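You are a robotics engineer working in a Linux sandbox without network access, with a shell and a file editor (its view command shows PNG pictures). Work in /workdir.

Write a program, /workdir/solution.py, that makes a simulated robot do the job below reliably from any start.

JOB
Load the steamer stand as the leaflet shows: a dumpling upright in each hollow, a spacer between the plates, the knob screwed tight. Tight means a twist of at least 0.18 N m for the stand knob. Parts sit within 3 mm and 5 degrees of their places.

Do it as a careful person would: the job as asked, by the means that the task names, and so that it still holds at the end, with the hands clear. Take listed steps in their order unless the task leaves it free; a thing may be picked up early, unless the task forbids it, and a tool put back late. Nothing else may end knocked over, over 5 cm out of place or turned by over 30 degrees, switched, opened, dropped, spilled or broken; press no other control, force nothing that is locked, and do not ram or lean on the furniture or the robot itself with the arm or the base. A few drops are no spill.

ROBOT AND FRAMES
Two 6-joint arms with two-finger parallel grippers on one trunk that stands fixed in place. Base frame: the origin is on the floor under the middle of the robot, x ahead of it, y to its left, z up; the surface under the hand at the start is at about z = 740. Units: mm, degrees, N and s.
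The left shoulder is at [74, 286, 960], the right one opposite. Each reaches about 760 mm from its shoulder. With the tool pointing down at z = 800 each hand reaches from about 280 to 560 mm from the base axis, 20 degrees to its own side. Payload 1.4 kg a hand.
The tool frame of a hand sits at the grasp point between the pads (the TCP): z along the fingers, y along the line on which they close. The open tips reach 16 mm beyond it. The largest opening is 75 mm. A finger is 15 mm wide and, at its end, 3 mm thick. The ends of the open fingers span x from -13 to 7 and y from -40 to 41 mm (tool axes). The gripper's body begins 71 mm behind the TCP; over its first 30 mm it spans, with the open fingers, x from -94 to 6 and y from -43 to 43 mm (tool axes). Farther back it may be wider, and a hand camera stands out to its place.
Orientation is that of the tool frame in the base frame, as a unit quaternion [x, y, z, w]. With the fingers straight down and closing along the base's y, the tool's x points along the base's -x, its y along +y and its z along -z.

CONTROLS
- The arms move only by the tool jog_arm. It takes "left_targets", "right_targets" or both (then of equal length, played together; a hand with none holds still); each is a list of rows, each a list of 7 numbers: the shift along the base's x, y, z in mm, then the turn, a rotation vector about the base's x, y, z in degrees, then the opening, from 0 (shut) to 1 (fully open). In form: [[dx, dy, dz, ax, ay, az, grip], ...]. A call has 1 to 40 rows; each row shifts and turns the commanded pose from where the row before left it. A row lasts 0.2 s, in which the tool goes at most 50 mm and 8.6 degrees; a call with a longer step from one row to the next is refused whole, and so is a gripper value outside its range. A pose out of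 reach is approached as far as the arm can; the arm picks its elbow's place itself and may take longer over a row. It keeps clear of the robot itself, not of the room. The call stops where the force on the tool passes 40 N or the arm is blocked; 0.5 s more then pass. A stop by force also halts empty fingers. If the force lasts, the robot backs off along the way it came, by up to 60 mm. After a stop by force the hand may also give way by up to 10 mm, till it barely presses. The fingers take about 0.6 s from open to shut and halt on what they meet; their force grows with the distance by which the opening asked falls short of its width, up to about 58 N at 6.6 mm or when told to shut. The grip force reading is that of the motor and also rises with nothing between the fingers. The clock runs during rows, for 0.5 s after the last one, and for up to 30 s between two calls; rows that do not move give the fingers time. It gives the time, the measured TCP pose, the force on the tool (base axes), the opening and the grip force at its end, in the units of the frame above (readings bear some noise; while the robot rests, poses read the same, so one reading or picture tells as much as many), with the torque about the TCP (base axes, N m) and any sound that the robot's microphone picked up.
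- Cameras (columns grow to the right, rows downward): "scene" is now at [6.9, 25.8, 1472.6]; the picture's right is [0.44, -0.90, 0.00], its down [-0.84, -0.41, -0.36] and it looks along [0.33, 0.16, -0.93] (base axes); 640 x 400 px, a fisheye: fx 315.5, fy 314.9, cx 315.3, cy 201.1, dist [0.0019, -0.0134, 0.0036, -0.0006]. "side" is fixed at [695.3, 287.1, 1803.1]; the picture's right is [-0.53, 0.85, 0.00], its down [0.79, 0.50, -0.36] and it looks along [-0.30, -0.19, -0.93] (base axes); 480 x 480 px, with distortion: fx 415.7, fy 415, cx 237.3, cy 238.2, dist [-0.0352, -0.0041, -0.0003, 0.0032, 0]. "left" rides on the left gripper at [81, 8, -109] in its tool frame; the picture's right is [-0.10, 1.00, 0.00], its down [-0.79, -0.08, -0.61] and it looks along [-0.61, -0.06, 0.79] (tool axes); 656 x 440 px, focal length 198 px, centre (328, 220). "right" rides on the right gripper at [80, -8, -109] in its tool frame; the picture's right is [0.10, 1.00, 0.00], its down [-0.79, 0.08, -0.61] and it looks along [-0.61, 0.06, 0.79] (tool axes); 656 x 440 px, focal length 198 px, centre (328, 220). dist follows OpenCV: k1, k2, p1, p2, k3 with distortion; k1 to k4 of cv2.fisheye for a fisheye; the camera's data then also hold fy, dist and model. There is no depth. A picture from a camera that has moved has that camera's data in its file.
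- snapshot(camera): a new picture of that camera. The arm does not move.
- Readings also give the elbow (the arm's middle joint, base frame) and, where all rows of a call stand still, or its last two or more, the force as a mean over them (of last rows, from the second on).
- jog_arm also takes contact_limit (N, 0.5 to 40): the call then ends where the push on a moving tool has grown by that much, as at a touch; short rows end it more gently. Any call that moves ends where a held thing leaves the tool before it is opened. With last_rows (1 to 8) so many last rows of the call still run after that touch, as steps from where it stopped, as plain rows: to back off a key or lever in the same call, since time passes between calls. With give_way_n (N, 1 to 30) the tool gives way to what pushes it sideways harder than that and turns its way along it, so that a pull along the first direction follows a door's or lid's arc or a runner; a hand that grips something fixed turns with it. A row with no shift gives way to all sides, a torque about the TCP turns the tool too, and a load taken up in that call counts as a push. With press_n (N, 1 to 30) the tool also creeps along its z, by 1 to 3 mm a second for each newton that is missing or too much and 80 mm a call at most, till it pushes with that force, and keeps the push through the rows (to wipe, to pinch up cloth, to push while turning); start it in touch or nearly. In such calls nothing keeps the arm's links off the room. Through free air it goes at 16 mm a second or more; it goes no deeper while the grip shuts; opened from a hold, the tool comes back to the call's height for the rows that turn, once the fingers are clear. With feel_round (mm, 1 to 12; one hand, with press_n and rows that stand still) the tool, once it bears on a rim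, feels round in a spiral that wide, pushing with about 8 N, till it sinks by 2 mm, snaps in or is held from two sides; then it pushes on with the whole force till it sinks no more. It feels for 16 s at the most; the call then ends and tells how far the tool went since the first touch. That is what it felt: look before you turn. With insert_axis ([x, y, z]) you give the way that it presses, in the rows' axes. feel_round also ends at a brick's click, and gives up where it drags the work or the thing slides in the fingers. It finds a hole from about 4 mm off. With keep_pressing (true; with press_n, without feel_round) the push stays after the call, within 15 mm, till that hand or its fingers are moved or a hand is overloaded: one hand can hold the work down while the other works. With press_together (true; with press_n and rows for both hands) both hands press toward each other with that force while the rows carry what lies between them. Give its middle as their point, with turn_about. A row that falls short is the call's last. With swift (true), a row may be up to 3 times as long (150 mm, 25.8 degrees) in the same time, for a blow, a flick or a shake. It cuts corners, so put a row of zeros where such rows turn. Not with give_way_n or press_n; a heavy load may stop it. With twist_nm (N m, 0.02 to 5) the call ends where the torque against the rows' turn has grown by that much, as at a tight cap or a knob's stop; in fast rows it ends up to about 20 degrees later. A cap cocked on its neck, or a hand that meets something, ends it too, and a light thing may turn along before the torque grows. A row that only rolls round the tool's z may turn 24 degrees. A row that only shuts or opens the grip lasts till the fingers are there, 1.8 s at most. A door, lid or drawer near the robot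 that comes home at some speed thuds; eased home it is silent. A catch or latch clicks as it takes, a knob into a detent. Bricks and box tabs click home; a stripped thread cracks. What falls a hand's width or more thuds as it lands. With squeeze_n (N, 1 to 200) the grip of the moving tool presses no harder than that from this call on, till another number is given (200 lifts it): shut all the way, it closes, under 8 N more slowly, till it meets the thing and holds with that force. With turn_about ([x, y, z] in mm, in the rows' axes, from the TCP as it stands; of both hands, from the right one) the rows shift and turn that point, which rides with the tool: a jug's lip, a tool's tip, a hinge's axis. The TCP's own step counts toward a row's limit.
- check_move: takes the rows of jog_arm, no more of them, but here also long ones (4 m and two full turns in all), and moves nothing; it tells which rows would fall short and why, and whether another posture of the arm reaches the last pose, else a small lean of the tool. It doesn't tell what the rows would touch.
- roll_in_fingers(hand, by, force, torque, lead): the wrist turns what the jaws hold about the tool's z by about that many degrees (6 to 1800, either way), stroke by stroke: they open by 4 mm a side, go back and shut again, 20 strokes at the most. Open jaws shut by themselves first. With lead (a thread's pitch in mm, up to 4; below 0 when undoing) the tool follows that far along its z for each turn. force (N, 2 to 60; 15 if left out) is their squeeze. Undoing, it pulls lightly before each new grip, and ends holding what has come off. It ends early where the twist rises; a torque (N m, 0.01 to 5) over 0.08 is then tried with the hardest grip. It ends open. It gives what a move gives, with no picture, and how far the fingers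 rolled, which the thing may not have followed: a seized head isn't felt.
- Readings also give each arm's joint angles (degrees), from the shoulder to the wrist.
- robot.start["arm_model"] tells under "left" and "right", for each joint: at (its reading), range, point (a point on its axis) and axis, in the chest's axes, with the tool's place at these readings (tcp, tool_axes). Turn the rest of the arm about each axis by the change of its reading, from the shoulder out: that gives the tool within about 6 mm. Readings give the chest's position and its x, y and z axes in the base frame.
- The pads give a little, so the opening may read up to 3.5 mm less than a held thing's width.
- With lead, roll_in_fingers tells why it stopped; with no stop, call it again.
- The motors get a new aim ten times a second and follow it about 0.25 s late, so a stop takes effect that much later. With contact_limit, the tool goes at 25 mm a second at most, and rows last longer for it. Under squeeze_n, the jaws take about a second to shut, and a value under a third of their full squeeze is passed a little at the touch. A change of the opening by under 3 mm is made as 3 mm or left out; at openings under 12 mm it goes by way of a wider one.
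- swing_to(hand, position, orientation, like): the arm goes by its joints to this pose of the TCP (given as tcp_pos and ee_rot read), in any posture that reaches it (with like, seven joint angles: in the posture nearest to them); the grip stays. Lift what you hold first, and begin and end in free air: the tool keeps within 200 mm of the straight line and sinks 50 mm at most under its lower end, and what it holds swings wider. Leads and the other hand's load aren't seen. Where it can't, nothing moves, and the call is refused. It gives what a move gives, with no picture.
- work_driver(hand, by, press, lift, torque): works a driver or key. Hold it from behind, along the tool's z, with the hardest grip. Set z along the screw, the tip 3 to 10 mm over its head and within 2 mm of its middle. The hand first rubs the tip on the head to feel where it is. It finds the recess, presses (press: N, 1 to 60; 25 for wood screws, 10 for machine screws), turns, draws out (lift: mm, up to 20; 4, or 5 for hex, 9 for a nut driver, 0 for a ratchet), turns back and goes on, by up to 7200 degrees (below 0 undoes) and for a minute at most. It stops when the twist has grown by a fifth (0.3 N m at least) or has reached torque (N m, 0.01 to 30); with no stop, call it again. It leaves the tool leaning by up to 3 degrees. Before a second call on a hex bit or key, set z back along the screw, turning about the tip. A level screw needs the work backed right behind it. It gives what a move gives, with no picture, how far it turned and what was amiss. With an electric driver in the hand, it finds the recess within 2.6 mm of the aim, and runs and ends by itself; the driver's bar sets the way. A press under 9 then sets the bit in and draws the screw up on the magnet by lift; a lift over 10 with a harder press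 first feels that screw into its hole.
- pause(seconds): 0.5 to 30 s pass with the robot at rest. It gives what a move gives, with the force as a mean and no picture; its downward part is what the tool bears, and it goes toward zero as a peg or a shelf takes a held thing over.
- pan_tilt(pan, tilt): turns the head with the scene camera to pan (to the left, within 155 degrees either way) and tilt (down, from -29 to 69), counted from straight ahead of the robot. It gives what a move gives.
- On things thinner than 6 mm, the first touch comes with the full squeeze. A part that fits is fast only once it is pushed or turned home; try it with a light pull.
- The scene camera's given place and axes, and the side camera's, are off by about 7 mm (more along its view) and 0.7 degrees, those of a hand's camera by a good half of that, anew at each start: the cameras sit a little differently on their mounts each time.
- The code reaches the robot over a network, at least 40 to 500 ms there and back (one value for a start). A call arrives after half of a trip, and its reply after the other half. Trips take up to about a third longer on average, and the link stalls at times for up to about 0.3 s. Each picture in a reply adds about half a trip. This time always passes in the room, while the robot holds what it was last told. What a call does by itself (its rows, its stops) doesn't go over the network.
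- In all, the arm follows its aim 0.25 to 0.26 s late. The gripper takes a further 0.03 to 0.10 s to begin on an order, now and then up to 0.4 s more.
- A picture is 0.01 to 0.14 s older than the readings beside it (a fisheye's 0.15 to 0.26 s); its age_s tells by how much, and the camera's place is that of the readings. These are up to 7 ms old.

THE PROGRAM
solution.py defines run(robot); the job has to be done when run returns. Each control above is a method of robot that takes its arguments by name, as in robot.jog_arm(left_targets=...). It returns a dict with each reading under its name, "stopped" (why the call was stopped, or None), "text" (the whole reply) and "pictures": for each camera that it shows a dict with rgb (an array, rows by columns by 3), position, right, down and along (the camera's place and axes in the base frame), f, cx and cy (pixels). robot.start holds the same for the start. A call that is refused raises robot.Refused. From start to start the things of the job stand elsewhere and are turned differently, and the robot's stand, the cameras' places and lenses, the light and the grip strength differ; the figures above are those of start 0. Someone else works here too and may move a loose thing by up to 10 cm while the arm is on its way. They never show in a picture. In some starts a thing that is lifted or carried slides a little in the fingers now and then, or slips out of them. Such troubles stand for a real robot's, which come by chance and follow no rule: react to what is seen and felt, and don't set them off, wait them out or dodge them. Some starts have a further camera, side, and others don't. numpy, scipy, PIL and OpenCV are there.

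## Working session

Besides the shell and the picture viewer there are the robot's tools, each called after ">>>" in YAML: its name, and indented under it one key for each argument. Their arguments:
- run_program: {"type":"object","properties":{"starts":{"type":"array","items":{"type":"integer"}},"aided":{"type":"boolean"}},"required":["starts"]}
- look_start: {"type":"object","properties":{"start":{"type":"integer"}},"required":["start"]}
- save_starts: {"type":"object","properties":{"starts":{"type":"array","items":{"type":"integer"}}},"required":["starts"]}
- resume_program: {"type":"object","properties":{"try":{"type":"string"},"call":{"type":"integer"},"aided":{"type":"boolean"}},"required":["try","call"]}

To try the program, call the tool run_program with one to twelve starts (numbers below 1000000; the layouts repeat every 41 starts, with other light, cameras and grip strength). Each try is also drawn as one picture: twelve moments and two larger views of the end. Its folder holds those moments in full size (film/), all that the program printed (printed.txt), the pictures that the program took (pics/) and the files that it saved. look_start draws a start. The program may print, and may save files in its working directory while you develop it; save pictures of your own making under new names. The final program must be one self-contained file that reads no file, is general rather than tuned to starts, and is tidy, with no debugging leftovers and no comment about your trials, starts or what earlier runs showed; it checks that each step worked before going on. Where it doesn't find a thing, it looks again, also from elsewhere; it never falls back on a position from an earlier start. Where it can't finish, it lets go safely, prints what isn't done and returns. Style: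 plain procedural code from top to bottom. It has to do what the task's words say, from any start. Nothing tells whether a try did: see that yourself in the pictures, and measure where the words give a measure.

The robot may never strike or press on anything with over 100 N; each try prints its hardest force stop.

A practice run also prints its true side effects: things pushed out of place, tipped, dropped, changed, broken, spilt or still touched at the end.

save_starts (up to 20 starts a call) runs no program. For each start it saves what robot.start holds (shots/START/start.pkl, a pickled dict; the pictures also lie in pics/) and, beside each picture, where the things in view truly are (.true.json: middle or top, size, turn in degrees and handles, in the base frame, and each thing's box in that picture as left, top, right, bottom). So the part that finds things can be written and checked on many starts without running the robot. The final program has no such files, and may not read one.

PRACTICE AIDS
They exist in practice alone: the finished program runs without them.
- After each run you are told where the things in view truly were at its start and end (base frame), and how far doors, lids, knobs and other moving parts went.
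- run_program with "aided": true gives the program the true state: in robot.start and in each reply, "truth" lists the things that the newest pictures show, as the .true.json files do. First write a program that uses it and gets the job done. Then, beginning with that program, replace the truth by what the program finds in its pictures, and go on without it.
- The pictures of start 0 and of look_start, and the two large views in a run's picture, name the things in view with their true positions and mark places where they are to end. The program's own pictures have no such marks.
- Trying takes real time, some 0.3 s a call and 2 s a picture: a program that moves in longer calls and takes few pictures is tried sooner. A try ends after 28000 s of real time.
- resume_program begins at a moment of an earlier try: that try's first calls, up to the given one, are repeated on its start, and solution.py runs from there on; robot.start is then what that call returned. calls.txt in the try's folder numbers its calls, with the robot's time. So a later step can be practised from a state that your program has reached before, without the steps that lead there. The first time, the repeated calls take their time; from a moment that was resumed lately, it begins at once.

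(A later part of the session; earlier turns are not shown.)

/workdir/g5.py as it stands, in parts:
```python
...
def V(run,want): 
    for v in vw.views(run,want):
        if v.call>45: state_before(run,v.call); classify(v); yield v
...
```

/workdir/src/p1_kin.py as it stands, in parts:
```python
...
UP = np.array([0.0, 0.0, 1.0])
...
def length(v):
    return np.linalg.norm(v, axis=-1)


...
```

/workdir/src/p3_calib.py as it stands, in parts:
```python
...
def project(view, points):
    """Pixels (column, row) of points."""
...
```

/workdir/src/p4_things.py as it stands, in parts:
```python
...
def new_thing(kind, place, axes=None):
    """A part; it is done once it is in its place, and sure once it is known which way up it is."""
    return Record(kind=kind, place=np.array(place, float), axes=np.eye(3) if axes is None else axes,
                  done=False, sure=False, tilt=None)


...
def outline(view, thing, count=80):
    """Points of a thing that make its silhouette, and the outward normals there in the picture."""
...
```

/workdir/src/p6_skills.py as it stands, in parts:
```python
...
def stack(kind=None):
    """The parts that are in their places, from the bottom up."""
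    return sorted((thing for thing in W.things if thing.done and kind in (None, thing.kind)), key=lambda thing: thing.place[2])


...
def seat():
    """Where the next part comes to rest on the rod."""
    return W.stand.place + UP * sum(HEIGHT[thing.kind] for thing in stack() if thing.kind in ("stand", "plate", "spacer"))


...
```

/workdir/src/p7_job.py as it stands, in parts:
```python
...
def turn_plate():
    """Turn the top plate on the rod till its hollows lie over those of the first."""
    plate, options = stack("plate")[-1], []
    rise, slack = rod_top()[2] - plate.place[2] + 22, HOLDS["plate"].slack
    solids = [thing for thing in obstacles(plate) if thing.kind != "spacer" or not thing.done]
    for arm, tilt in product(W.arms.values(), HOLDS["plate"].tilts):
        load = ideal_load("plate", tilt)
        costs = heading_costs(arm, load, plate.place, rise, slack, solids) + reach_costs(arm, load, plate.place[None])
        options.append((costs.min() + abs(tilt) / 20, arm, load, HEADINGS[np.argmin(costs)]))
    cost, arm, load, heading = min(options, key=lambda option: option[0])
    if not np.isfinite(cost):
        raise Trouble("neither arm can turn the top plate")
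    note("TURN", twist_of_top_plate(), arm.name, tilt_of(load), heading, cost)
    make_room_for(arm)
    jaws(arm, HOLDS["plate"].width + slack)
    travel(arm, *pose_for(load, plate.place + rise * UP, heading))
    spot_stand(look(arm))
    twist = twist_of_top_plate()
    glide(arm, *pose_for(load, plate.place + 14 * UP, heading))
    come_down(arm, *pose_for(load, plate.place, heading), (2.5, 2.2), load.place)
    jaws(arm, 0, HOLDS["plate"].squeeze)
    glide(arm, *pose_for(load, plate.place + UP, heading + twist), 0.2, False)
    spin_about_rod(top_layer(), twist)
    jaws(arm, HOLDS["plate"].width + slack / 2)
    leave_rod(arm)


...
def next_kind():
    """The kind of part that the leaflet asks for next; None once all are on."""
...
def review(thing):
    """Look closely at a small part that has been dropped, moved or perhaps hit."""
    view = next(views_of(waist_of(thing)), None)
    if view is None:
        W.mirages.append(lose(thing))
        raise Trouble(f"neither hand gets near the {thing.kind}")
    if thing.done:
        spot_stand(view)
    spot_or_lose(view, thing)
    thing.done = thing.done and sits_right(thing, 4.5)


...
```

>>> run_program:
  starts: [41,42,43,9,55,58,59,60,61,62,63,64]
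  aided: true

```text
start 41: the program ran to its end; ended at 2684 s after 1194 calls; force stops 0; side effects: none; picture: runs/040_start41/film.png
truly, at the start (base frame, mm): steamer stand middle [475.0, 20.0, 824.0], turned 41.0 degrees; steamer plate middle [346.0, 215.0, 754.0], turned -90.0 degrees; rice dumpling middle [315.0, -153.0, 764.0], turned -86.0 degrees; rice dumpling middle [319.0, -221.0, 764.0], turned -49.0 degrees; rice dumpling middle [324.0, -288.0, 764.0], turned -12.0 degrees; rice dumpling middle [328.0, -356.0, 764.0], turned 25.0 degrees; brass spacer middle [636.0, -52.0, 752.0], turned -112.0 degrees; steamer plate middle [382.0, 470.0, 754.0], turned -95.0 degrees; rice dumpling middle [382.0, -148.0, 764.0], turned -49.0 degrees; rice dumpling middle [387.0, -216.0, 764.0], turned -12.0 degrees; rice dumpling middle [392.0, -284.0, 764.0], turned 25.0 degrees; rice dumpling middle [396.0, -352.0, 764.0], turned 62.0 degrees; brass spacer middle [605.0, -131.0, 752.0], turned -62.0 degrees; steamer plate middle [518.0, 315.0, 754.0], turned -50.0 degrees; rice dumpling middle [450.0, -144.0, 764.0], turned -12.0 degrees; rice dumpling middle [455.0, -211.0, 764.0], turned 25.0 degrees
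truly, at the end (base frame, mm): steamer stand middle [325.0, 48.0, 824.0], turned 30.0 degrees; steamer plate middle [325.0, 48.0, 776.0], turned -44.0 degrees; rice dumpling middle [315.0, -153.0, 764.0], turned -86.0 degrees; rice dumpling middle [274.0, 47.0, 785.0], turned 61.0 degrees; rice dumpling middle [324.0, -288.0, 764.0], turned -12.0 degrees; rice dumpling middle [328.0, -356.0, 764.0], turned 25.0 degrees; brass spacer middle [296.0, -495.0, 752.0], turned -63.0 degrees; steamer plate middle [382.0, 470.0, 754.0], turned -95.0 degrees; rice dumpling middle [325.0, 99.0, 785.0], turned 13.0 degrees; rice dumpling middle [326.0, -2.0, 785.0], turned -62.0 degrees; rice dumpling middle [392.0, -284.0, 764.0], turned 25.0 degrees; rice dumpling middle [396.0, -352.0, 764.0], turned 62.0 degrees; brass spacer middle [325.0, 48.0, 802.0], turned -45.0 degrees; steamer plate middle [518.0, 315.0, 754.0], turned -50.0 degrees; rice dumpling middle [450.0, -144.0, 764.0], turned -12.0 degrees; rice dumpling middle [377.0, 49.0, 785.0], turned -36.0 degrees
[83 165s] Trying again: the stand is not where it was.
[257 483s] Trying again: the spacer is not to be seen on the rod.
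[399 801s] Trying again: the spacer does not go all the way down.
[530 1097s] Trying again: the spacer does not go all the way down.
[635 1361s] Trying again: the spacer does not go all the way down.
[766 1660s] Trying again: the spacer does not go all the way down.
[873 1923s] Trying again: the spacer does not go all the way down.
[974 2173s] Trying again: the spacer is not where it was.
[1099 2454s] Trying again: the spacer does not go all the way down.
[1190 2674s] Giving up: the spacer is not where it was. Not done: 2 x plate, 2 x spacer, 1 x knob, 8 x dumpling, tighten
real 2985 cpu 408

start 42: the program ran to its end; ended at 3446 s after 1295 calls; force stops 0; side effects: none; picture: runs/040_start42/film.png
truly, at the start (base frame, mm): steamer stand middle [531.0, 56.0, 824.0], turned -94.0 degrees; steamer plate middle [395.0, 244.0, 754.0], turned -78.0 degrees; rice dumpling middle [365.0, -96.0, 764.0], turned -89.0 degrees; rice dumpling middle [367.0, -164.0, 764.0], turned -52.0 degrees; rice dumpling middle [368.0, -232.0, 764.0], turned -15.0 degrees; rice dumpling middle [370.0, -300.0, 764.0], turned 22.0 degrees; brass spacer middle [714.0, 39.0, 752.0], turned 58.0 degrees; steamer plate middle [396.0, 465.0, 754.0], turned -70.0 degrees; rice dumpling middle [433.0, -94.0, 764.0], turned -52.0 degrees; rice dumpling middle [435.0, -162.0, 764.0], turned -15.0 degrees; rice dumpling middle [436.0, -230.0, 764.0], turned 22.0 degrees; rice dumpling middle [438.0, -298.0, 764.0], turned 59.0 degrees; brass spacer middle [685.0, -156.0, 752.0], turned -118.0 degrees; steamer plate middle [578.0, 367.0, 754.0], turned -44.0 degrees; rice dumpling middle [501.0, -92.0, 764.0], turned -15.0 degrees; rice dumpling middle [503.0, -160.0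, 764.0], turned 22.0 degrees
truly, at the end (base frame, mm): steamer stand middle [353.0, 60.0, 824.0], turned -107.0 degrees; steamer plate middle [354.0, 60.0, 776.0], turned -39.0 degrees; rice dumpling middle [365.0, -96.0, 764.0], turned -89.0 degrees; rice dumpling middle [303.0, 56.0, 785.0], turned 69.0 degrees; rice dumpling middle [368.0, -232.0, 764.0], turned -15.0 degrees; rice dumpling middle [370.0, -300.0, 764.0], turned 22.0 degrees; brass spacer middle [385.0, 192.0, 752.0], turned 36.0 degrees; steamer plate middle [396.0, 465.0, 754.0], turned -70.0 degrees; rice dumpling middle [351.0, 110.0, 785.0], turned 28.0 degrees; rice dumpling middle [359.0, 11.0, 785.0], turned -75.0 degrees; rice dumpling middle [436.0, -230.0, 764.0], turned 22.0 degrees; rice dumpling middle [438.0, -298.0, 764.0], turned 59.0 degrees; brass spacer middle [353.0, 60.0, 802.0], turned -118.0 degrees; steamer plate middle [578.0, 367.0, 754.0], turned -44.0 degrees; rice dumpling middle [501.0, -92.0, 764.0], turned -15.0 degrees; rice dumpling middle [403.0, 65.0, 785.0], turned 32.0 degrees
[259 604s] Trying again: the spacer is not to be seen on the rod.
[382 934s] Trying again: the spacer does not go all the way down.
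[547 1380s] Trying again: the spacer does not go all the way down.
[633 1633s] Trying again: the spacer does not go all the way down.
[804 2092s] Trying again: the spacer does not go all the way down.
[887 2333s] Trying again: the spacer does not go all the way down.
[1045 2763s] Trying again: the spacer cannot be put in its place as it is held.
[1114 2966s] Trying again: the spacer cannot be put in its place as it is held.
[1281 3412s] Giving up: the spacer does not go all the way down. Not done: 2 x plate, 2 x spacer, 1 x knob, 8 x dumpling
real 3294 cpu 366

start 43: the program ran to its end; ended at 2931 s after 1254 calls; force stops 0; side effects: none; picture: runs/040_start43/film.png
truly, at the start (base frame, mm): steamer stand middle [545.0, 21.0, 824.0], turned 177.0 degrees; steamer plate middle [424.0, 198.0, 754.0], turned -96.0 degrees; rice dumpling middle [334.0, -177.0, 764.0], turned -91.0 degrees; rice dumpling middle [333.0, -245.0, 764.0], turned -54.0 degrees; rice dumpling middle [331.0, -313.0, 764.0], turned -17.0 degrees; rice dumpling middle [330.0, -381.0, 764.0], turned 20.0 degrees; brass spacer middle [683.0, -62.0, 752.0], turned -160.0 degrees; steamer plate middle [410.0, 416.0, 754.0], turned -67.0 degrees; rice dumpling middle [402.0, -179.0, 764.0], turned -54.0 degrees; rice dumpling middle [401.0, -247.0, 764.0], turned -17.0 degrees; rice dumpling middle [399.0, -315.0, 764.0], turned 20.0 degrees; rice dumpling middle [397.0, -382.0, 764.0], turned 57.0 degrees; brass spacer middle [711.0, -106.0, 752.0], turned -99.0 degrees; steamer plate middle [568.0, 315.0, 754.0], turned -50.0 degrees; rice dumpling middle [470.0, -180.0, 764.0], turned -17.0 degrees; rice dumpling middle [469.0, -248.0, 764.0], turned 20.0 degrees
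truly, at the end (base frame, mm): steamer stand middle [352.0, -42.0, 824.0], turned 157.0 degrees; steamer plate middle [351.0, -42.0, 776.0], turned 40.0 degrees; rice dumpling middle [334.0, -177.0, 764.0], turned -91.0 degrees; rice dumpling middle [347.0, -93.0, 785.0], turned -105.0 degrees; rice dumpling middle [331.0, -313.0, 764.0], turned -17.0 degrees; rice dumpling middle [330.0, -381.0, 764.0], turned 20.0 degrees; brass spacer middle [352.0, -42.0, 802.0], turned -59.0 degrees; steamer plate middle [410.0, 416.0, 754.0], turned -67.0 degrees; rice dumpling middle [303.0, -38.0, 785.0], turned 6.0 degrees; rice dumpling middle [401.0, -46.0, 785.0], turned 2.0 degrees; rice dumpling middle [399.0, -315.0, 764.0], turned 20.0 degrees; rice dumpling middle [397.0, -382.0, 764.0], turned 57.0 degrees; brass spacer middle [332.0, -491.0, 752.0], turned -62.0 degrees; steamer plate middle [568.0, 315.0, 754.0], turned -50.0 degrees; rice dumpling middle [470.0, -180.0, 764.0], turned -17.0 degrees; rice dumpling middle [357.0, 9.0, 785.0], turned 49.0 degrees
[259 529s] Trying again: the spacer is not to be seen on the rod.
[381 821s] Trying again: the spacer does not go all the way down.
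[513 1132s] Trying again: the spacer does not go all the way down.
[620 1410s] Trying again: the spacer does not go all the way down.
[757 1728s] Trying again: the spacer does not go all the way down.
[870 2016s] Trying again: the spacer does not go all the way down.
[1011 2352s] Trying again: the spacer does not go all the way down.
[1118 2627s] Trying again: the spacer does not go all the way down.
[1240 2908s] Giving up: the spacer cannot be put in its place as it is held. Not done: 2 x plate, 2 x spacer, 1 x knob, 
real 3102 cpu 380

start 9: the program ran to its end; ended at 1826 s after 862 calls; force stops 0; side effects: none; picture: runs/040_start9/film.png
truly, at the start (base frame, mm): steamer stand middle [515.0, 225.0, 824.0], turned -57.0 degrees; steamer plate middle [396.0, 415.0, 754.0], turned -90.0 degrees; rice dumpling middle [369.0, 75.0, 764.0], turned -91.0 degrees; rice dumpling middle [368.0, 7.0, 764.0], turned -54.0 degrees; rice dumpling middle [367.0, -61.0, 764.0], turned -17.0 degrees; rice dumpling middle [365.0, -129.0, 764.0], turned 20.0 degrees; brass spacer middle [620.0, 78.0, 752.0], turned -36.0 degrees; steamer plate middle [439.0, 647.0, 754.0], turned -89.0 degrees; rice dumpling middle [437.0, 74.0, 764.0], turned -54.0 degrees; rice dumpling middle [436.0, 6.0, 764.0], turned -17.0 degrees; rice dumpling middle [435.0, -62.0, 764.0], turned 20.0 degrees; rice dumpling middle [433.0, -130.0, 764.0], turned 57.0 degrees; brass spacer middle [688.0, 41.0, 752.0], turned -124.0 degrees; steamer plate middle [568.0, 515.0, 754.0], turned -50.0 degrees; rice dumpling middle [505.0, 73.0, 764.0], turned -17.0 degrees; rice dumpling middle [504.0, 5.0, 764.0], turned 20.0 degrees
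truly, at the end (base frame, mm): steamer stand middle [369.0, 209.0, 824.0], turned -58.0 degrees; steamer plate middle [369.0, 209.0, 776.0], turned -104.0 degrees; rice dumpling middle [395.0, 166.0, 785.0], turned -131.0 degrees; rice dumpling middle [344.0, 250.0, 785.0], turned 46.0 degrees; rice dumpling middle [367.0, -61.0, 764.0], turned -17.0 degrees; rice dumpling middle [365.0, -129.0, 764.0], turned 20.0 degrees; brass spacer middle [330.0, 398.0, 752.0], turned -121.0 degrees; steamer plate middle [439.0, 647.0, 754.0], turned -89.0 degrees; rice dumpling middle [412.0, 235.0, 785.0], turned 27.0 degrees; rice dumpling middle [328.0, 183.0, 785.0], turned 23.0 degrees; rice dumpling middle [435.0, -62.0, 764.0], turned 20.0 degrees; rice dumpling middle [433.0, -130.0, 764.0], turned 57.0 degrees; brass spacer middle [369.0, 208.0, 802.0], turned -13.0 degrees; steamer plate middle [568.0, 515.0, 754.0], turned -50.0 degrees; rice dumpling middle [505.0, 73.0, 764.0], turned -17.0 degrees; rice dumpling middle [504.0, 5.0, 764.0], turned 20.0 degrees
[255 470s] Trying again: the spacer is not to be seen on the rod.
[334 660s] Trying again: the spacer is not where it was.
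[448 902s] Trying again: the spacer does not go all the way down.
[506 1036s] Trying again: the spacer does not go all the way down.
[586 1208s] Trying again: the spacer does not go all the way down.
[644 1348s] Trying again: the spacer does not go all the way down.
[728 1527s] Trying again: the spacer does not go all the way down.
[784 1660s] Trying again: the spacer does not go all the way down.
[852 1809s] Giving up: the spacer cannot be put in its place as it is held. Not done: 2 x plate, 2 x spacer, 1 x knob, 8
real 2086 cpu 283

start 55: the program ran to its end; ended at 3663 s after 1660 calls; force stops 0; side effects: steam dumpling broken; steam dumpling broken; picture: runs/040_start55/film.png
truly, at the start (base frame, mm): steamer stand middle [606.0, 183.0, 824.0], turned -116.0 degrees; steamer plate middle [446.0, 365.0, 754.0], turned -90.0 degrees; rice dumpling middle [414.0, -33.0, 764.0], turned -96.0 degrees; rice dumpling middle [407.0, -101.0, 764.0], turned -59.0 degrees; rice dumpling middle [400.0, -169.0, 764.0], turned -22.0 degrees; rice dumpling middle [393.0, -236.0, 764.0], turned 15.0 degrees; brass spacer middle [575.0, 42.0, 752.0], turned -100.0 degrees; steamer plate middle [446.0, 565.0, 754.0], turned -70.0 degrees; rice dumpling middle [482.0, -41.0, 764.0], turned -59.0 degrees; rice dumpling middle [475.0, -108.0, 764.0], turned -22.0 degrees; rice dumpling middle [467.0, -176.0, 764.0], turned 15.0 degrees; rice dumpling middle [460.0, -244.0, 764.0], turned 52.0 degrees; brass spacer middle [697.0, 22.0, 752.0], turned -54.0 degrees; steamer plate middle [620.0, 462.0, 754.0], turned -52.0 degrees; rice dumpling middle [550.0, -48.0, 764.0], turned -22.0 degrees; rice dumpling middle [542.0, -116.0, 764.0], turned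 15.0 degrees
truly, at the end (base frame, mm): steamer stand middle [399.0, 168.0, 824.0], turned -124.0 degrees; steamer plate middle [399.0, 167.0, 776.0], turned -111.0 degrees; rice dumpling middle [446.0, 188.0, 785.0], turned -55.0 degrees; rice dumpling middle [355.0, 149.0, 785.0], turned -8.0 degrees; rice dumpling middle [378.0, 211.0, 837.0], turned -41.0 degrees; rice dumpling middle [393.0, -236.0, 764.0], turned 15.0 degrees; brass spacer middle [399.0, 168.0, 854.0], turned -178.0 degrees; steamer plate middle [446.0, 565.0, 754.0], turned -70.0 degrees; rice dumpling middle [379.0, 211.0, 785.0], turned -79.0 degrees; rice dumpling middle [419.0, 120.0, 785.0], turned 48.0 degrees; rice dumpling middle [353.0, 147.0, 837.0], turned 21.0 degrees; rice dumpling middle [460.0, -244.0, 764.0], turned 52.0 degrees; brass spacer middle [400.0, 167.0, 802.0], turned -18.0 degrees; steamer plate middle [399.0, 168.0, 828.0], turned -110.0 degrees; rice dumpling middle [550.0, -48.0, 764.0], turned -22.0 degrees; rice dumpling middle [446.0, 188.0, 837.0], turned -42.0 degrees
[158 294s] Trying again: the left arm cannot reach [484. -39. 785.].
[260 478s] Trying again: the spacer is not to be seen on the rod.
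[387 749s] Trying again: the spacer does not go all the way down.
[486 925s] Trying again: the dumpling does not sit right in its hollow.
[538 1008s] Trying again: the dumpling has left the fingers.
[567 1049s] Trying again: the dumpling does not sit right in its hollow.
[691 1353s] Trying again: the dumpling does not sit right in its hollow.
[740 1443s] Trying again: the dumpling does not sit right in its hollow.
[787 1513s] Trying again: the dumpling does not sit right in its hollow.
[851 1604s] Trying again: the dumpling does not sit right in its hollow.
[949 1860s] Trying again: the dumpling does not sit right in its hollow.
[1030 2007s] Trying again: the spacer is not to be seen on the rod.
[1109 2207s] Trying again: no spacer has been found.
[1188 2416s] Trying again: no spacer has been found.
[1267 2627s] Trying again: no spacer has been found.
[1344 2833s] Trying again: no spacer has been found.
[1422 3038s] Trying again: no spacer has been found.
[1501 3248s] Trying again: no spacer has been found.
[1580 3456s] Trying again: no spacer has been found.
[1658 3657s] Giving up: no spacer has been found. Not done: 1 x plate, 1 x spacer, 1 x knob, 4 x dumpling, tightening th
real 3338 cpu 537

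start 58: the program ran to its end; ended at 3365 s after 1352 calls; force stops 0; side effects: steam dumpling broken; picture: runs/040_start58/film.png
truly, at the start (base frame, mm): steamer stand middle [475.0, 164.0, 824.0], turned -132.0 degrees; steamer plate middle [291.0, 359.0, 754.0], turned -90.0 degrees; rice dumpling middle [265.0, -10.0, 764.0], turned -96.0 degrees; rice dumpling middle [258.0, -78.0, 764.0], turned -59.0 degrees; rice dumpling middle [250.0, -146.0, 764.0], turned -22.0 degrees; rice dumpling middle [243.0, -213.0, 764.0], turned 15.0 degrees; brass spacer middle [507.0, 36.0, 752.0], turned -76.0 degrees; steamer plate middle [304.0, 577.0, 754.0], turned -75.0 degrees; rice dumpling middle [332.0, -18.0, 764.0], turned -59.0 degrees; rice dumpling middle [325.0, -85.0, 764.0], turned -22.0 degrees; rice dumpling middle [318.0, -153.0, 764.0], turned 15.0 degrees; rice dumpling middle [311.0, -220.0, 764.0], turned 52.0 degrees; brass spacer middle [614.0, -37.0, 752.0], turned -88.0 degrees; steamer plate middle [497.0, 412.0, 754.0], turned -43.0 degrees; rice dumpling middle [400.0, -25.0, 764.0], turned -22.0 degrees; rice dumpling middle [393.0, -92.0, 764.0], turned 15.0 degrees
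truly, at the end (base frame, mm): steamer stand middle [329.0, 134.0, 824.0], turned -143.0 degrees; steamer plate middle [330.0, 134.0, 776.0], turned -32.0 degrees; rice dumpling middle [265.0, -10.0, 764.0], turned -96.0 degrees; rice dumpling middle [342.0, 85.0, 785.0], turned -49.0 degrees; rice dumpling middle [250.0, -146.0, 764.0], turned -22.0 degrees; rice dumpling middle [243.0, -213.0, 764.0], turned 15.0 degrees; steamer plate middle [304.0, 577.0, 754.0], turned -75.0 degrees; rice dumpling middle [317.0, 181.0, 785.0], turned 50.0 degrees; rice dumpling middle [282.0, 123.0, 785.0], turned -53.0 degrees; rice dumpling middle [377.0, 148.0, 837.0], turned 55.0 degrees; rice dumpling middle [343.0, 87.0, 837.0], turned -51.0 degrees; brass spacer middle [328.0, 134.0, 854.0], turned 173.0 degrees; steamer plate middle [329.0, 134.0, 828.0], turned -121.0 degrees; rice dumpling middle [316.0, 183.0, 837.0], turned 161.0 degrees; rice dumpling middle [378.0, 145.0, 785.0], turned 25.0 degrees; rice dumpling middle [281.0, 120.0, 837.0], turned -146.0 degrees
[199 368s] Trying again: the spacer is not to be seen on the rod.
[339 672s] Trying again: the spacer does not go all the way down.
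[375 757s] Trying again: the left arm stopped short: stopped in row 7 (left hand): the held thing left the tool; the com
[387 778s] Trying again: the dumpling is not where it was.
[670 1416s] Trying again: the spacer is not to be seen on the rod.
[761 1675s] Trying again: no spacer has been found.
[851 1937s] Trying again: no spacer has been found.
[933 2170s] Trying again: no spacer has been found.
[1022 2429s] Trying again: no spacer has been found.
[1104 2662s] Trying again: no spacer has been found.
[1186 2892s] Trying again: no spacer has been found.
[1268 3121s] Trying again: no spacer has been found.
[1350 3358s] Giving up: no spacer has been found. Not done: 1 x plate, 1 x spacer, 1 x knob, 6 x dumpling, tightening th
real 3334 cpu 648

start 59: the program ran to its end; ended at 2779 s after 1170 calls; force stops 0; side effects: none; picture: runs/040_start59/film.png
truly, at the start (base frame, mm): steamer stand middle [497.0, 171.0, 824.0], turned 48.0 degrees; steamer plate middle [399.0, 363.0, 754.0], turned -89.0 degrees; rice dumpling middle [352.0, 11.0, 764.0], turned -90.0 degrees; rice dumpling middle [351.0, -57.0, 764.0], turned -53.0 degrees; rice dumpling middle [351.0, -125.0, 764.0], turned -16.0 degrees; rice dumpling middle [351.0, -193.0, 764.0], turned 21.0 degrees; brass spacer middle [616.0, 102.0, 752.0], turned -100.0 degrees; steamer plate middle [419.0, 591.0, 754.0], turned -83.0 degrees; rice dumpling middle [420.0, 11.0, 764.0], turned -53.0 degrees; rice dumpling middle [419.0, -57.0, 764.0], turned -16.0 degrees; rice dumpling middle [419.0, -125.0, 764.0], turned 21.0 degrees; rice dumpling middle [419.0, -193.0, 764.0], turned 58.0 degrees; brass spacer middle [646.0, 48.0, 752.0], turned -121.0 degrees; steamer plate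 middle [568.0, 465.0, 754.0], turned -50.0 degrees; rice dumpling middle [488.0, 11.0, 764.0], turned -16.0 degrees; rice dumpling middle [487.0, -57.0, 764.0], turned 21.0 degrees
truly, at the end (base frame, mm): steamer stand middle [369.0, 156.0, 824.0], turned 44.0 degrees; steamer plate middle [370.0, 156.0, 776.0], turned -115.0 degrees; rice dumpling middle [387.0, 109.0, 785.0], turned -141.0 degrees; rice dumpling middle [352.0, 202.0, 785.0], turned 37.0 degrees; rice dumpling middle [416.0, 174.0, 837.0], turned 4.0 degrees; rice dumpling middle [351.0, -193.0, 764.0], turned 21.0 degrees; brass spacer middle [370.0, 155.0, 802.0], turned -101.0 degrees; steamer plate middle [419.0, 591.0, 754.0], turned -83.0 degrees; rice dumpling middle [415.0, 174.0, 785.0], turned -14.0 degrees; rice dumpling middle [323.0, 140.0, 785.0], turned 14.0 degrees; rice dumpling middle [352.0, 202.0, 837.0], turned 22.0 degrees; rice dumpling middle [419.0, -193.0, 764.0], turned 58.0 degrees; brass spacer middle [369.0, 155.0, 854.0], turned 139.0 degrees; steamer plate middle [369.0, 155.0, 828.0], turned -114.0 degrees; rice dumpling middle [488.0, 11.0, 764.0], turned -16.0 degrees; rice dumpling middle [324.0, 140.0, 837.0], turned 51.0 degrees
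[205 381s] Trying again: the spacer cannot be put in its place as it is held.
[206 383s] Trying again: the spacer cannot be put in its place as it is held.
[241 441s] Trying again: the spacer is not to be seen on the rod.
[372 724s] Trying again: the spacer does not go all the way down.
[539 1017s] Trying again: the spacer is not to be seen on the rod.
[619 1241s] Trying again: no spacer has been found.
[701 1472s] Trying again: no spacer has been found.
[782 1701s] Trying again: no spacer has been found.
[841 1859s] Trying again: the left arm stopped short: out of reach.
[923 2089s] Trying again: no spacer has been found.
[1006 2317s] Trying again: no spacer has been found.
[1088 2545s] Trying again: no spacer has been found.
[1168 2772s] Giving up: no spacer has been found. Not done: 1 x plate, 1 x spacer, 1 x knob, 4 x dumpling, tightening th
real 2822 cpu 485

start 60: the program ran to its end; ended at 3174 s after 1265 calls; force stops 0; side effects: none; picture: runs/040_start60/film.png
truly, at the start (base frame, mm): steamer stand middle [502.0, 147.0, 824.0], turned -83.0 degrees; steamer plate middle [396.0, 315.0, 754.0], turned -90.0 degrees; rice dumpling middle [345.0, 10.0, 764.0], turned -90.0 degrees; rice dumpling middle [345.0, -58.0, 764.0], turned -53.0 degrees; rice dumpling middle [345.0, -126.0, 764.0], turned -16.0 degrees; rice dumpling middle [344.0, -194.0, 764.0], turned 21.0 degrees; brass spacer middle [619.0, 28.0, 752.0], turned -126.0 degrees; steamer plate middle [396.0, 515.0, 754.0], turned -70.0 degrees; rice dumpling middle [413.0, 9.0, 764.0], turned -53.0 degrees; rice dumpling middle [413.0, -59.0, 764.0], turned -16.0 degrees; rice dumpling middle [413.0, -127.0, 764.0], turned 21.0 degrees; rice dumpling middle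 [412.0, -195.0, 764.0], turned 58.0 degrees; brass spacer middle [565.0, -110.0, 752.0], turned 96.0 degrees; steamer plate middle [609.0, 412.0, 754.0], turned -55.0 degrees; rice dumpling middle [481.0, 9.0, 764.0], turned -16.0 degrees; rice dumpling middle [481.0, -59.0, 764.0], turned 21.0 degrees
truly, at the end (base frame, mm): steamer stand middle [351.0, 136.0, 824.0], turned -94.0 degrees; steamer plate middle [351.0, 135.0, 776.0], turned 150.0 degrees; rice dumpling middle [398.0, 149.0, 837.0], turned -59.0 degrees; rice dumpling middle [400.0, 149.0, 785.0], turned -54.0 degrees; rice dumpling middle [305.0, 124.0, 785.0], turned 104.0 degrees; rice dumpling middle [344.0, -194.0, 764.0], turned 21.0 degrees; brass spacer middle [351.0, 136.0, 802.0], turned -135.0 degrees; steamer plate middle [396.0, 515.0, 754.0], turned -70.0 degrees; rice dumpling middle [366.0, 87.0, 785.0], turned -14.0 degrees; rice dumpling middle [337.0, 181.0, 785.0], turned -9.0 degrees; rice dumpling middle [302.0, 120.0, 837.0], turned 162.0 degrees; rice dumpling middle [412.0, -195.0, 764.0], turned 58.0 degrees; brass spacer middle [350.0, 136.0, 854.0], turned 171.0 degrees; steamer plate middle [351.0, 136.0, 828.0], turned -120.0 degrees; rice dumpling middle [481.0, 9.0, 764.0], turned -16.0 degrees; rice dumpling middle [336.0, 184.0, 837.0], turned -10.0 degrees
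[225 461s] Trying again: the spacer is not to be seen on the rod.
[355 758s] Trying again: the spacer does not go all the way down.
[462 1029s] Trying again: the spacer does not go all the way down.
[512 1131s] Trying again: the dumpling is not where it was.
[632 1379s] Trying again: the spacer is not to be seen on the rod.
[710 1595s] Trying again: no spacer has been found.
[789 1821s] Trying again: no spacer has been found.
[868 2045s] Trying again: no spacer has been found.
[947 2267s] Trying again: no spacer has been found.
[1026 2492s] Trying again: no spacer has been found.
[1105 2717s] Trying again: no spacer has been found.
[1184 2944s] Trying again: no spacer has been found.
[1263 3167s] Giving up: no spacer has been found. Not done: 1 x plate, 1 x spacer, 1 x knob, 4 x dumpling, tightening th
real 3066 cpu 506

start 61: the program ran to its end; ended at 4256 s after 1572 calls; force stops 0; side effects: none; picture: runs/040_start61/film.png
truly, at the start (base frame, mm): steamer stand middle [420.0, 32.0, 824.0], turned -87.0 degrees; steamer plate middle [337.0, 239.0, 754.0], turned -93.0 degrees; rice dumpling middle [309.0, -128.0, 764.0], turned -92.0 degrees; rice dumpling middle [307.0, -196.0, 764.0], turned -55.0 degrees; rice dumpling middle [304.0, -264.0, 764.0], turned -18.0 degrees; rice dumpling middle [301.0, -332.0, 764.0], turned 19.0 degrees; brass spacer middle [525.0, 0.0, 752.0], turned 82.0 degrees; steamer plate middle [407.0, 525.0, 754.0], turned -32.0 degrees; rice dumpling middle [377.0, -131.0, 764.0], turned -55.0 degrees; rice dumpling middle [374.0, -199.0, 764.0], turned -18.0 degrees; rice dumpling middle [371.0, -267.0, 764.0], turned 19.0 degrees; rice dumpling middle [369.0, -335.0, 764.0], turned 56.0 degrees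; brass spacer middle [581.0, -48.0, 752.0], turned -56.0 degrees; steamer plate middle [518.0, 365.0, 754.0], turned -50.0 degrees; rice dumpling middle [445.0, -134.0, 764.0], turned -18.0 degrees; rice dumpling middle [442.0, -202.0, 764.0], turned 19.0 degrees
truly, at the end (base frame, mm): steamer stand middle [317.0, 41.0, 824.0], turned -100.0 degrees; steamer plate middle [317.0, 41.0, 776.0], turned -43.0 degrees; rice dumpling middle [309.0, -128.0, 764.0], turned -92.0 degrees; rice dumpling middle [269.0, 38.0, 785.0], turned 50.0 degrees; rice dumpling middle [304.0, -264.0, 764.0], turned -18.0 degrees; rice dumpling middle [301.0, -332.0, 764.0], turned 19.0 degrees; brass spacer middle [317.0, 41.0, 802.0], turned 81.0 degrees; steamer plate middle [407.0, 525.0, 754.0], turned -32.0 degrees; rice dumpling middle [316.0, 89.0, 785.0], turned 7.0 degrees; rice dumpling middle [317.0, -11.0, 785.0], turned -75.0 degrees; rice dumpling middle [372.0, -267.0, 764.0], turned 19.0 degrees; rice dumpling middle [369.0, -335.0, 764.0], turned 56.0 degrees; brass spacer middle [279.0, 473.0, 750.0], turned 18.0 degrees; steamer plate middle [518.0, 365.0, 754.0], turned -50.0 degrees; rice dumpling middle [445.0, -134.0, 764.0], turned -18.0 degrees; rice dumpling middle [365.0, 41.0, 785.0], turned 50.0 degrees
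[206 494s] Trying again: the spacer is not to be seen on the rod.
[339 837s] Trying again: the spacer does not go all the way down.
[526 1358s] Trying again: no spacer could be brought within reach.
[698 1841s] Trying again: no spacer could be brought within reach.
[875 2324s] Trying again: no spacer could be brought within reach.
[1050 2809s] Trying again: no spacer could be brought within reach.
[1225 3293s] Trying again: no spacer could be brought within reach.
[1397 3769s] Trying again: no spacer could be brought within reach.
[1570 4250s] Giving up: no spacer could be brought within reach. Not done: 2 x plate, 2 x spacer, 1 x knob, 8 x dumpling
real 3478 cpu 603

start 62: the program ran to its end; ended at 2701 s after 1084 calls; force stops 0; side effects: none; picture: runs/040_start62/film.png
truly, at the start (base frame, mm): steamer stand middle [431.0, 165.0, 824.0], turned -85.0 degrees; steamer plate middle [341.0, 364.0, 754.0], turned -90.0 degrees; rice dumpling middle [307.0, 22.0, 764.0], turned -94.0 degrees; rice dumpling middle [302.0, -46.0, 764.0], turned -57.0 degrees; rice dumpling middle [297.0, -114.0, 764.0], turned -20.0 degrees; rice dumpling middle [292.0, -182.0, 764.0], turned 17.0 degrees; brass spacer middle [673.0, 114.0, 752.0], turned -91.0 degrees; steamer plate middle [358.0, 597.0, 754.0], turned -63.0 degrees; rice dumpling middle [375.0, 17.0, 764.0], turned -57.0 degrees; rice dumpling middle [370.0, -51.0, 764.0], turned -20.0 degrees; rice dumpling middle [365.0, -119.0, 764.0], turned 17.0 degrees; rice dumpling middle [360.0, -187.0, 764.0], turned 54.0 degrees; brass spacer middle [524.0, 41.0, 752.0], turned -60.0 degrees; steamer plate middle [563.0, 505.0, 754.0], turned -53.0 degrees; rice dumpling middle [442.0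, 12.0, 764.0], turned -20.0 degrees; rice dumpling middle [438.0, -56.0, 764.0], turned 17.0 degrees
truly, at the end (base frame, mm): steamer stand middle [372.0, 160.0, 824.0], turned -85.0 degrees; steamer plate middle [372.0, 159.0, 776.0], turned -25.0 degrees; rice dumpling middle [327.0, 142.0, 785.0], turned -154.0 degrees; rice dumpling middle [390.0, 113.0, 785.0], turned -47.0 degrees; rice dumpling middle [355.0, 205.0, 837.0], turned 11.0 degrees; rice dumpling middle [292.0, -182.0, 764.0], turned 17.0 degrees; brass spacer middle [372.0, 159.0, 802.0], turned -75.0 degrees; steamer plate middle [358.0, 597.0, 754.0], turned -63.0 degrees; rice dumpling middle [356.0, 207.0, 785.0], turned 74.0 degrees; rice dumpling middle [421.0, 177.0, 785.0], turned -40.0 degrees; rice dumpling middle [327.0, 144.0, 837.0], turned 67.0 degrees; rice dumpling middle [360.0, -187.0, 764.0], turned 54.0 degrees; brass spacer middle [372.0, 160.0, 854.0], turned 174.0 degrees; steamer plate middle [372.0, 159.0, 828.0], turned -115.0 degrees; rice dumpling middle [442.0, 12.0, 764.0], turned -20.0 degrees; rice dumpling middle [418.0, 178.0, 837.0], turned 26.0 degrees
[221 427s] Trying again: the spacer is not to be seen on the rod.
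[325 673s] Trying again: the spacer does not go all the way down.
[485 985s] Trying again: the spacer is not to be seen on the rod.
[559 1189s] Trying again: no spacer has been found.
[634 1406s] Trying again: no spacer has been found.
[709 1622s] Trying again: no spacer has been found.
[783 1836s] Trying again: no spacer has been found.
[858 2050s] Trying again: no spacer has been found.
[932 2259s] Trying again: no spacer has been found.
[1007 2478s] Trying again: no spacer has been found.
[1082 2694s] Giving up: no spacer has been found. Not done: 1 x plate, 1 x spacer, 1 x knob, 4 x dumpling, tightening th
real 2784 cpu 508

start 63: the program ran to its end; ended at 2780 s after 1174 calls; force stops 0; side effects: none; picture: runs/040_start63/film.png
truly, at the start (base frame, mm): steamer stand middle [434.0, 151.0, 824.0], turned -24.0 degrees; steamer plate middle [360.0, 350.0, 754.0], turned -84.0 degrees; rice dumpling middle [309.0, 3.0, 764.0], turned -88.0 degrees; rice dumpling middle [311.0, -65.0, 764.0], turned -51.0 degrees; rice dumpling middle [313.0, -133.0, 764.0], turned -14.0 degrees; rice dumpling middle [315.0, -201.0, 764.0], turned 23.0 degrees; brass spacer middle [633.0, 116.0, 752.0], turned -76.0 degrees; steamer plate middle [350.0, 610.0, 754.0], turned -67.0 degrees; rice dumpling middle [377.0, 5.0, 764.0], turned -51.0 degrees; rice dumpling middle [379.0, -63.0, 764.0], turned -14.0 degrees; rice dumpling middle [381.0, -131.0, 764.0], turned 23.0 degrees; rice dumpling middle [383.0, -199.0, 764.0], turned 60.0 degrees; brass spacer middle [539.0, 7.0, 752.0], turned -150.0 degrees; steamer plate middle [518.0, 465.0, 754.0], turned -50.0 degrees; rice dumpling middle [445.0, 7.0, 764.0], turned -14.0 degrees; rice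 dumpling middle [447.0, -61.0, 764.0], turned 23.0 degrees
truly, at the end (base frame, mm): steamer stand middle [332.0, 152.0, 824.0], turned -33.0 degrees; steamer plate middle [332.0, 151.0, 776.0], turned 151.0 degrees; rice dumpling middle [381.0, 166.0, 785.0], turned -58.0 degrees; rice dumpling middle [317.0, 198.0, 785.0], turned 39.0 degrees; rice dumpling middle [379.0, 166.0, 837.0], turned 17.0 degrees; rice dumpling middle [315.0, -201.0, 764.0], turned 23.0 degrees; brass spacer middle [331.0, 151.0, 854.0], turned 172.0 degrees; steamer plate middle [350.0, 610.0, 754.0], turned -67.0 degrees; rice dumpling middle [348.0, 102.0, 785.0], turned -20.0 degrees; rice dumpling middle [286.0, 139.0, 785.0], turned 94.0 degrees; rice dumpling middle [285.0, 139.0, 837.0], turned 164.0 degrees; rice dumpling middle [383.0, -199.0, 764.0], turned 60.0 degrees; steamer plate middle [332.0, 151.0, 828.0], turned -119.0 degrees; rice dumpling middle [445.0, 7.0, 764.0], turned -14.0 degrees; rice dumpling middle [318.0, 197.0, 837.0], turned 13.0 degrees; rice dumpling middle [346.0, 103.0, 837.0], turned -11.0 degrees
[208 411s] Trying again: the spacer is not to be seen on the rod.
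[346 714s] Trying again: the spacer does not go all the way down.
[437 877s] Trying again: the dumpling does not sit right in its hollow.
[451 898s] Trying again: the left arm stopped short: stopped in row 9 (left hand): the held thing left the tool; the com
[452 899s] Trying again: the left arm stopped short: stopped in row 2 (left hand): the held thing left the tool; the com
[557 1091s] Trying again: the spacer is not to be seen on the rod.
[632 1297s] Trying again: no spacer has been found.
[711 1514s] Trying again: no spacer has been found.
[787 1722s] Trying again: no spacer has been found.
[864 1926s] Trying again: no spacer has been found.
[940 2140s] Trying again: no spacer has been found.
[1019 2357s] Trying again: no spacer has been found.
[1095 2563s] Trying again: no spacer has been found.
[1172 2774s] Giving up: no spacer has been found. Not done: 1 x plate, 1 x spacer, 1 x knob, 4 x dumpling, tightening th
real 2883 cpu 482

start 64: the program ran to its end; ended at 2921 s after 1152 calls; force stops 0; side effects: none; picture: runs/040_start64/film.png
truly, at the start (base frame, mm): steamer stand middle [422.0, 125.0, 824.0], turned -80.0 degrees; steamer plate middle [338.0, 298.0, 754.0], turned -89.0 degrees; rice dumpling middle [321.0, -36.0, 764.0], turned -96.0 degrees; rice dumpling middle [313.0, -103.0, 764.0], turned -59.0 degrees; rice dumpling middle [306.0, -171.0, 764.0], turned -22.0 degrees; rice dumpling middle [299.0, -239.0, 764.0], turned 15.0 degrees; brass spacer middle [642.0, -8.0, 752.0], turned -80.0 degrees; steamer plate middle [402.0, 578.0, 754.0], turned -52.0 degrees; rice dumpling middle [388.0, -43.0, 764.0], turned -59.0 degrees; rice dumpling middle [381.0, -111.0, 764.0], turned -22.0 degrees; rice dumpling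 middle [374.0, -178.0, 764.0], turned 15.0 degrees; rice dumpling middle [367.0, -246.0, 764.0], turned 52.0 degrees; brass spacer middle [550.0, -61.0, 752.0], turned 100.0 degrees; steamer plate middle [518.0, 415.0, 754.0], turned -50.0 degrees; rice dumpling middle [456.0, -50.0, 764.0], turned -22.0 degrees; rice dumpling middle [449.0, -118.0, 764.0], turned 15.0 degrees
truly, at the end (base frame, mm): 
[226 481s] Trying again: the spacer is not to be seen on the rod.
[341 778s] Trying again: the spacer does not go all the way down.
[467 1106s] Trying again: the spacer does not go all the way down.
[572 1401s] Trying again: the spacer does not go all the way down.
[671 1672s] Trying again: the spacer is not where it was.
[807 2018s] Trying again: the spacer does not go all the way down.
[926 2327s] Trying again: the spacer does not go all the way down.
[1020 2587s] Trying again: the spacer does not go all the way down.
[1142 2896s] Giving up: the spacer does not go all the way down. Not done: 2 x plate, 2 x spacer, 1 x knob, 8 x dumpling
real 3063 cpu 403
```

```bash
cd /workdir; cat g5.py | head -40; grep -h -B1 "on the rod?" runs/040_start{41,55,59}/log.txt | grep -v "^--" | cut -c1-110 | head -24
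```

```text
import off, vw, time, glob
from off import *
def note(*a): print('     ',*[str(x).replace('np.float64','') for x in a])
off.note=note
for k in ("fit_pleats","spot","spot_stand","check_load"): setattr(off,k,off.REAL[k]); globals()[k]=off.REAL[k]
def state_before(run,call):
    F=sorted(glob.glob(vw.rundir(run)+'/state_*'),key=lambda f:int(f.split('_')[-1][:-4]))
    load_state(Fake(None),[f for f in F if int(f.split('_')[-1][:-4])<call][-1])
def V(run,want): 
    for v in vw.views(run,want):
        if v.call>45: state_before(run,v.call); classify(v); yield v
if __name__=='__main__':
  for run,cs in (('023_start4',(91,130,135)),('023_start1',None),('023_start24',(127,145,163,172))):
    seen={}
    for v in V(run,lambda t:t=='hover_over'):
        if cs and v.call not in cs: continue
        t=min(obstacles(),key=lambda t:length((t.place-v.tool[0])[:2]))
        if t.kind not in FALLEN or length((t.place-v.tool[0])[:2])>25: continue
        seen[t.kind]=seen.get(t.kind,0)+1
        if seen[t.kind]>4: continue
        t0=time.time(); f=identify(v,t.kind,waist_of(t),in_the_way(v,t.kind,t.place,t))
        print(run,v.call,t.kind,f and (waist_of(f)-waist_of(t),lean_of(f).round()),'%.1fs'%(time.time()-t0))
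[257 483s] outline 1.00 0.36
[257 483s] on the rod? spacer False [ 0.    0.   18.46] T [ 0.2 -2.3  0. ] tilt 0
[259 485s] outline 1.00 0.35
[259 485s] on the rod? spacer False [ 0.    0.   20.09] T [ 0.  -2.3  0. ] tilt 0
[265 507s] outline 1.00 0.41
[265 507s] on the rod? spacer False [0.   0.   5.67] T [ 0.  -2.4  0. ] tilt 0
[269 516s] outline 1.00 0.28
[269 516s] on the rod? spacer False [0.  0.  6.1] T [-0.1 -2.2  0. ] tilt 0
[277 537s] outline 1.00 0.40
[277 537s] on the rod? spacer False [0.   0.   5.45] T [-0.1 -2.6  0. ] tilt 0
[281 547s] outline 1.00 0.30
[281 547s] on the rod? spacer False [0.   0.   5.47] T [-0.3 -2.1  0. ] tilt 0
[286 562s] outline 1.00 0.00
[286 562s] on the rod? spacer False [ 0.  0. -0.] T [-0.3 -2.5  0. ] tilt 0
[401 805s] outline 1.00 0.33
[401 805s] on the rod? spacer False [ 0.    0.   28.88] T [-0.1 -2.4  0. ] tilt 0
[406 820s] outline 1.00 0.38
[406 820s] on the rod? spacer False [0.   0.   5.52] T [ 0.  -2.8  0. ] tilt 0
[410 829s] outline 1.00 0.30
[410 829s] on the rod? spacer False [0.   0.   5.88] T [-0.1 -2.7  0. ] tilt 0
[418 849s] outline 1.00 0.38
[418 849s] on the rod? spacer False [0.   0.   5.16] T [-0.2 -3.   0. ] tilt 0
[422 858s] outline 1.00 0.30
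[422 858s] on the rod? spacer False [0.   0.   5.37] T [-0.2 -2.7  0. ] tilt 0
```

```bash
cd /workdir; sed -n 1,60p vw.py | grep -A7 -E "^def (views|sheet|crop)"; cat > t2.py <<'E'
from g5 import *
T=[]
for run in ('040_start41','040_start55','040_start59','040_start9'):
    n=0
    for v in V(run,lambda t:t in('leave_rod','views_of')):
        if len(stack('dumpling'))%4 or not stack('dumpling') or next_kind()!='spacer' or length((v.tool[0]-seat())[:2])>100: continue
        n+=1
        if n>3: break
        c=project(v,seat()+12*UP).round().astype(int); r=36
        im=cv2.resize(np.uint8(v.rgb[c[1]-r:c[1]+r,c[0]-r:c[0]+r]),None,fx=3,fy=3,interpolation=cv2.INTER_CUBIC)
        g=cv2.resize(np.uint8(255*v.grades['spacer'][c[1]-r:c[1]+r,c[0]-r:c[0]+r]),None,fx=3,fy=3,interpolation=cv2.INTER_NEAREST)[...,None].repeat(3,2)
        for p in (project(v,outline(v,new_thing('spacer',seat()))[0])-c+r+.5)*3: cv2.circle(g,tuple(p.round().astype(int)),1,(255,0,0),-1)
        T.append(np.vstack([im,g]))
from PIL import Image
Image.fromarray(np.vstack([np.hstack(T[:6]),np.hstack(T[6:12])])).save('v/a.png')
E
python3 t2.py 2>&1 | tail -3
```

```text
def views(run,want=None):
    out=[]
    run=rundir(run); F=shots(run)
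    for d in pickle.load(open(run+'/views.pkl','rb')):
        if want and not want(d['tag']): continue
        v=Record(**d); v.rgb=cv2.imread(F[d['shot']])[...,::-1].astype(np.float32); out.append(v)
    return out
def bgr(a,gamma=.8): return np.ascontiguousarray((255*(np.clip(np.nan_to_num(a),0,255)/255)**gamma).astype(np.uint8)[...,::-1])
def sheet(ims,cols,name='v/a.png'):
    h=max(i.shape[0] for i in ims); w=max(i.shape[1] for i in ims)
    ims=[np.pad(i,((0,h-i.shape[0]),(0,w-i.shape[1]),(0,0))) for i in ims]; ims+=[ims[0]*0]*(-len(ims)%cols)
    cv2.imwrite(name,np.vstack([np.hstack(ims[i:i+cols]) for i in range(0,len(ims),cols)]))
def crop(v,c,half,k,pts=(),label=None):
    c=np.round(c); t=(np.arange(2*half*k)+.5)/k-half
    s=-1 if v.camera!='scene' else 1
    px=np.dstack(np.meshgrid(c[0]+s*t,c[1]+s*t)).astype('f4')
    im=bgr(cv2.remap(v.rgb,px[...,0],px[...,1],cv2.INTER_CUBIC))
    for n,P in enumerate(pts):
        for p in np.reshape(P,(-1,2)):
            if np.isfinite(p).all(): cv2.circle(im,tuple(np.clip(np.round((s*(p-c)+half)*k-.5),-99,9999).astype(int).tolist()),1,[(0,255,0),(255,128,0),(0,255,255),(255,0,255)][n%4],-1)
```

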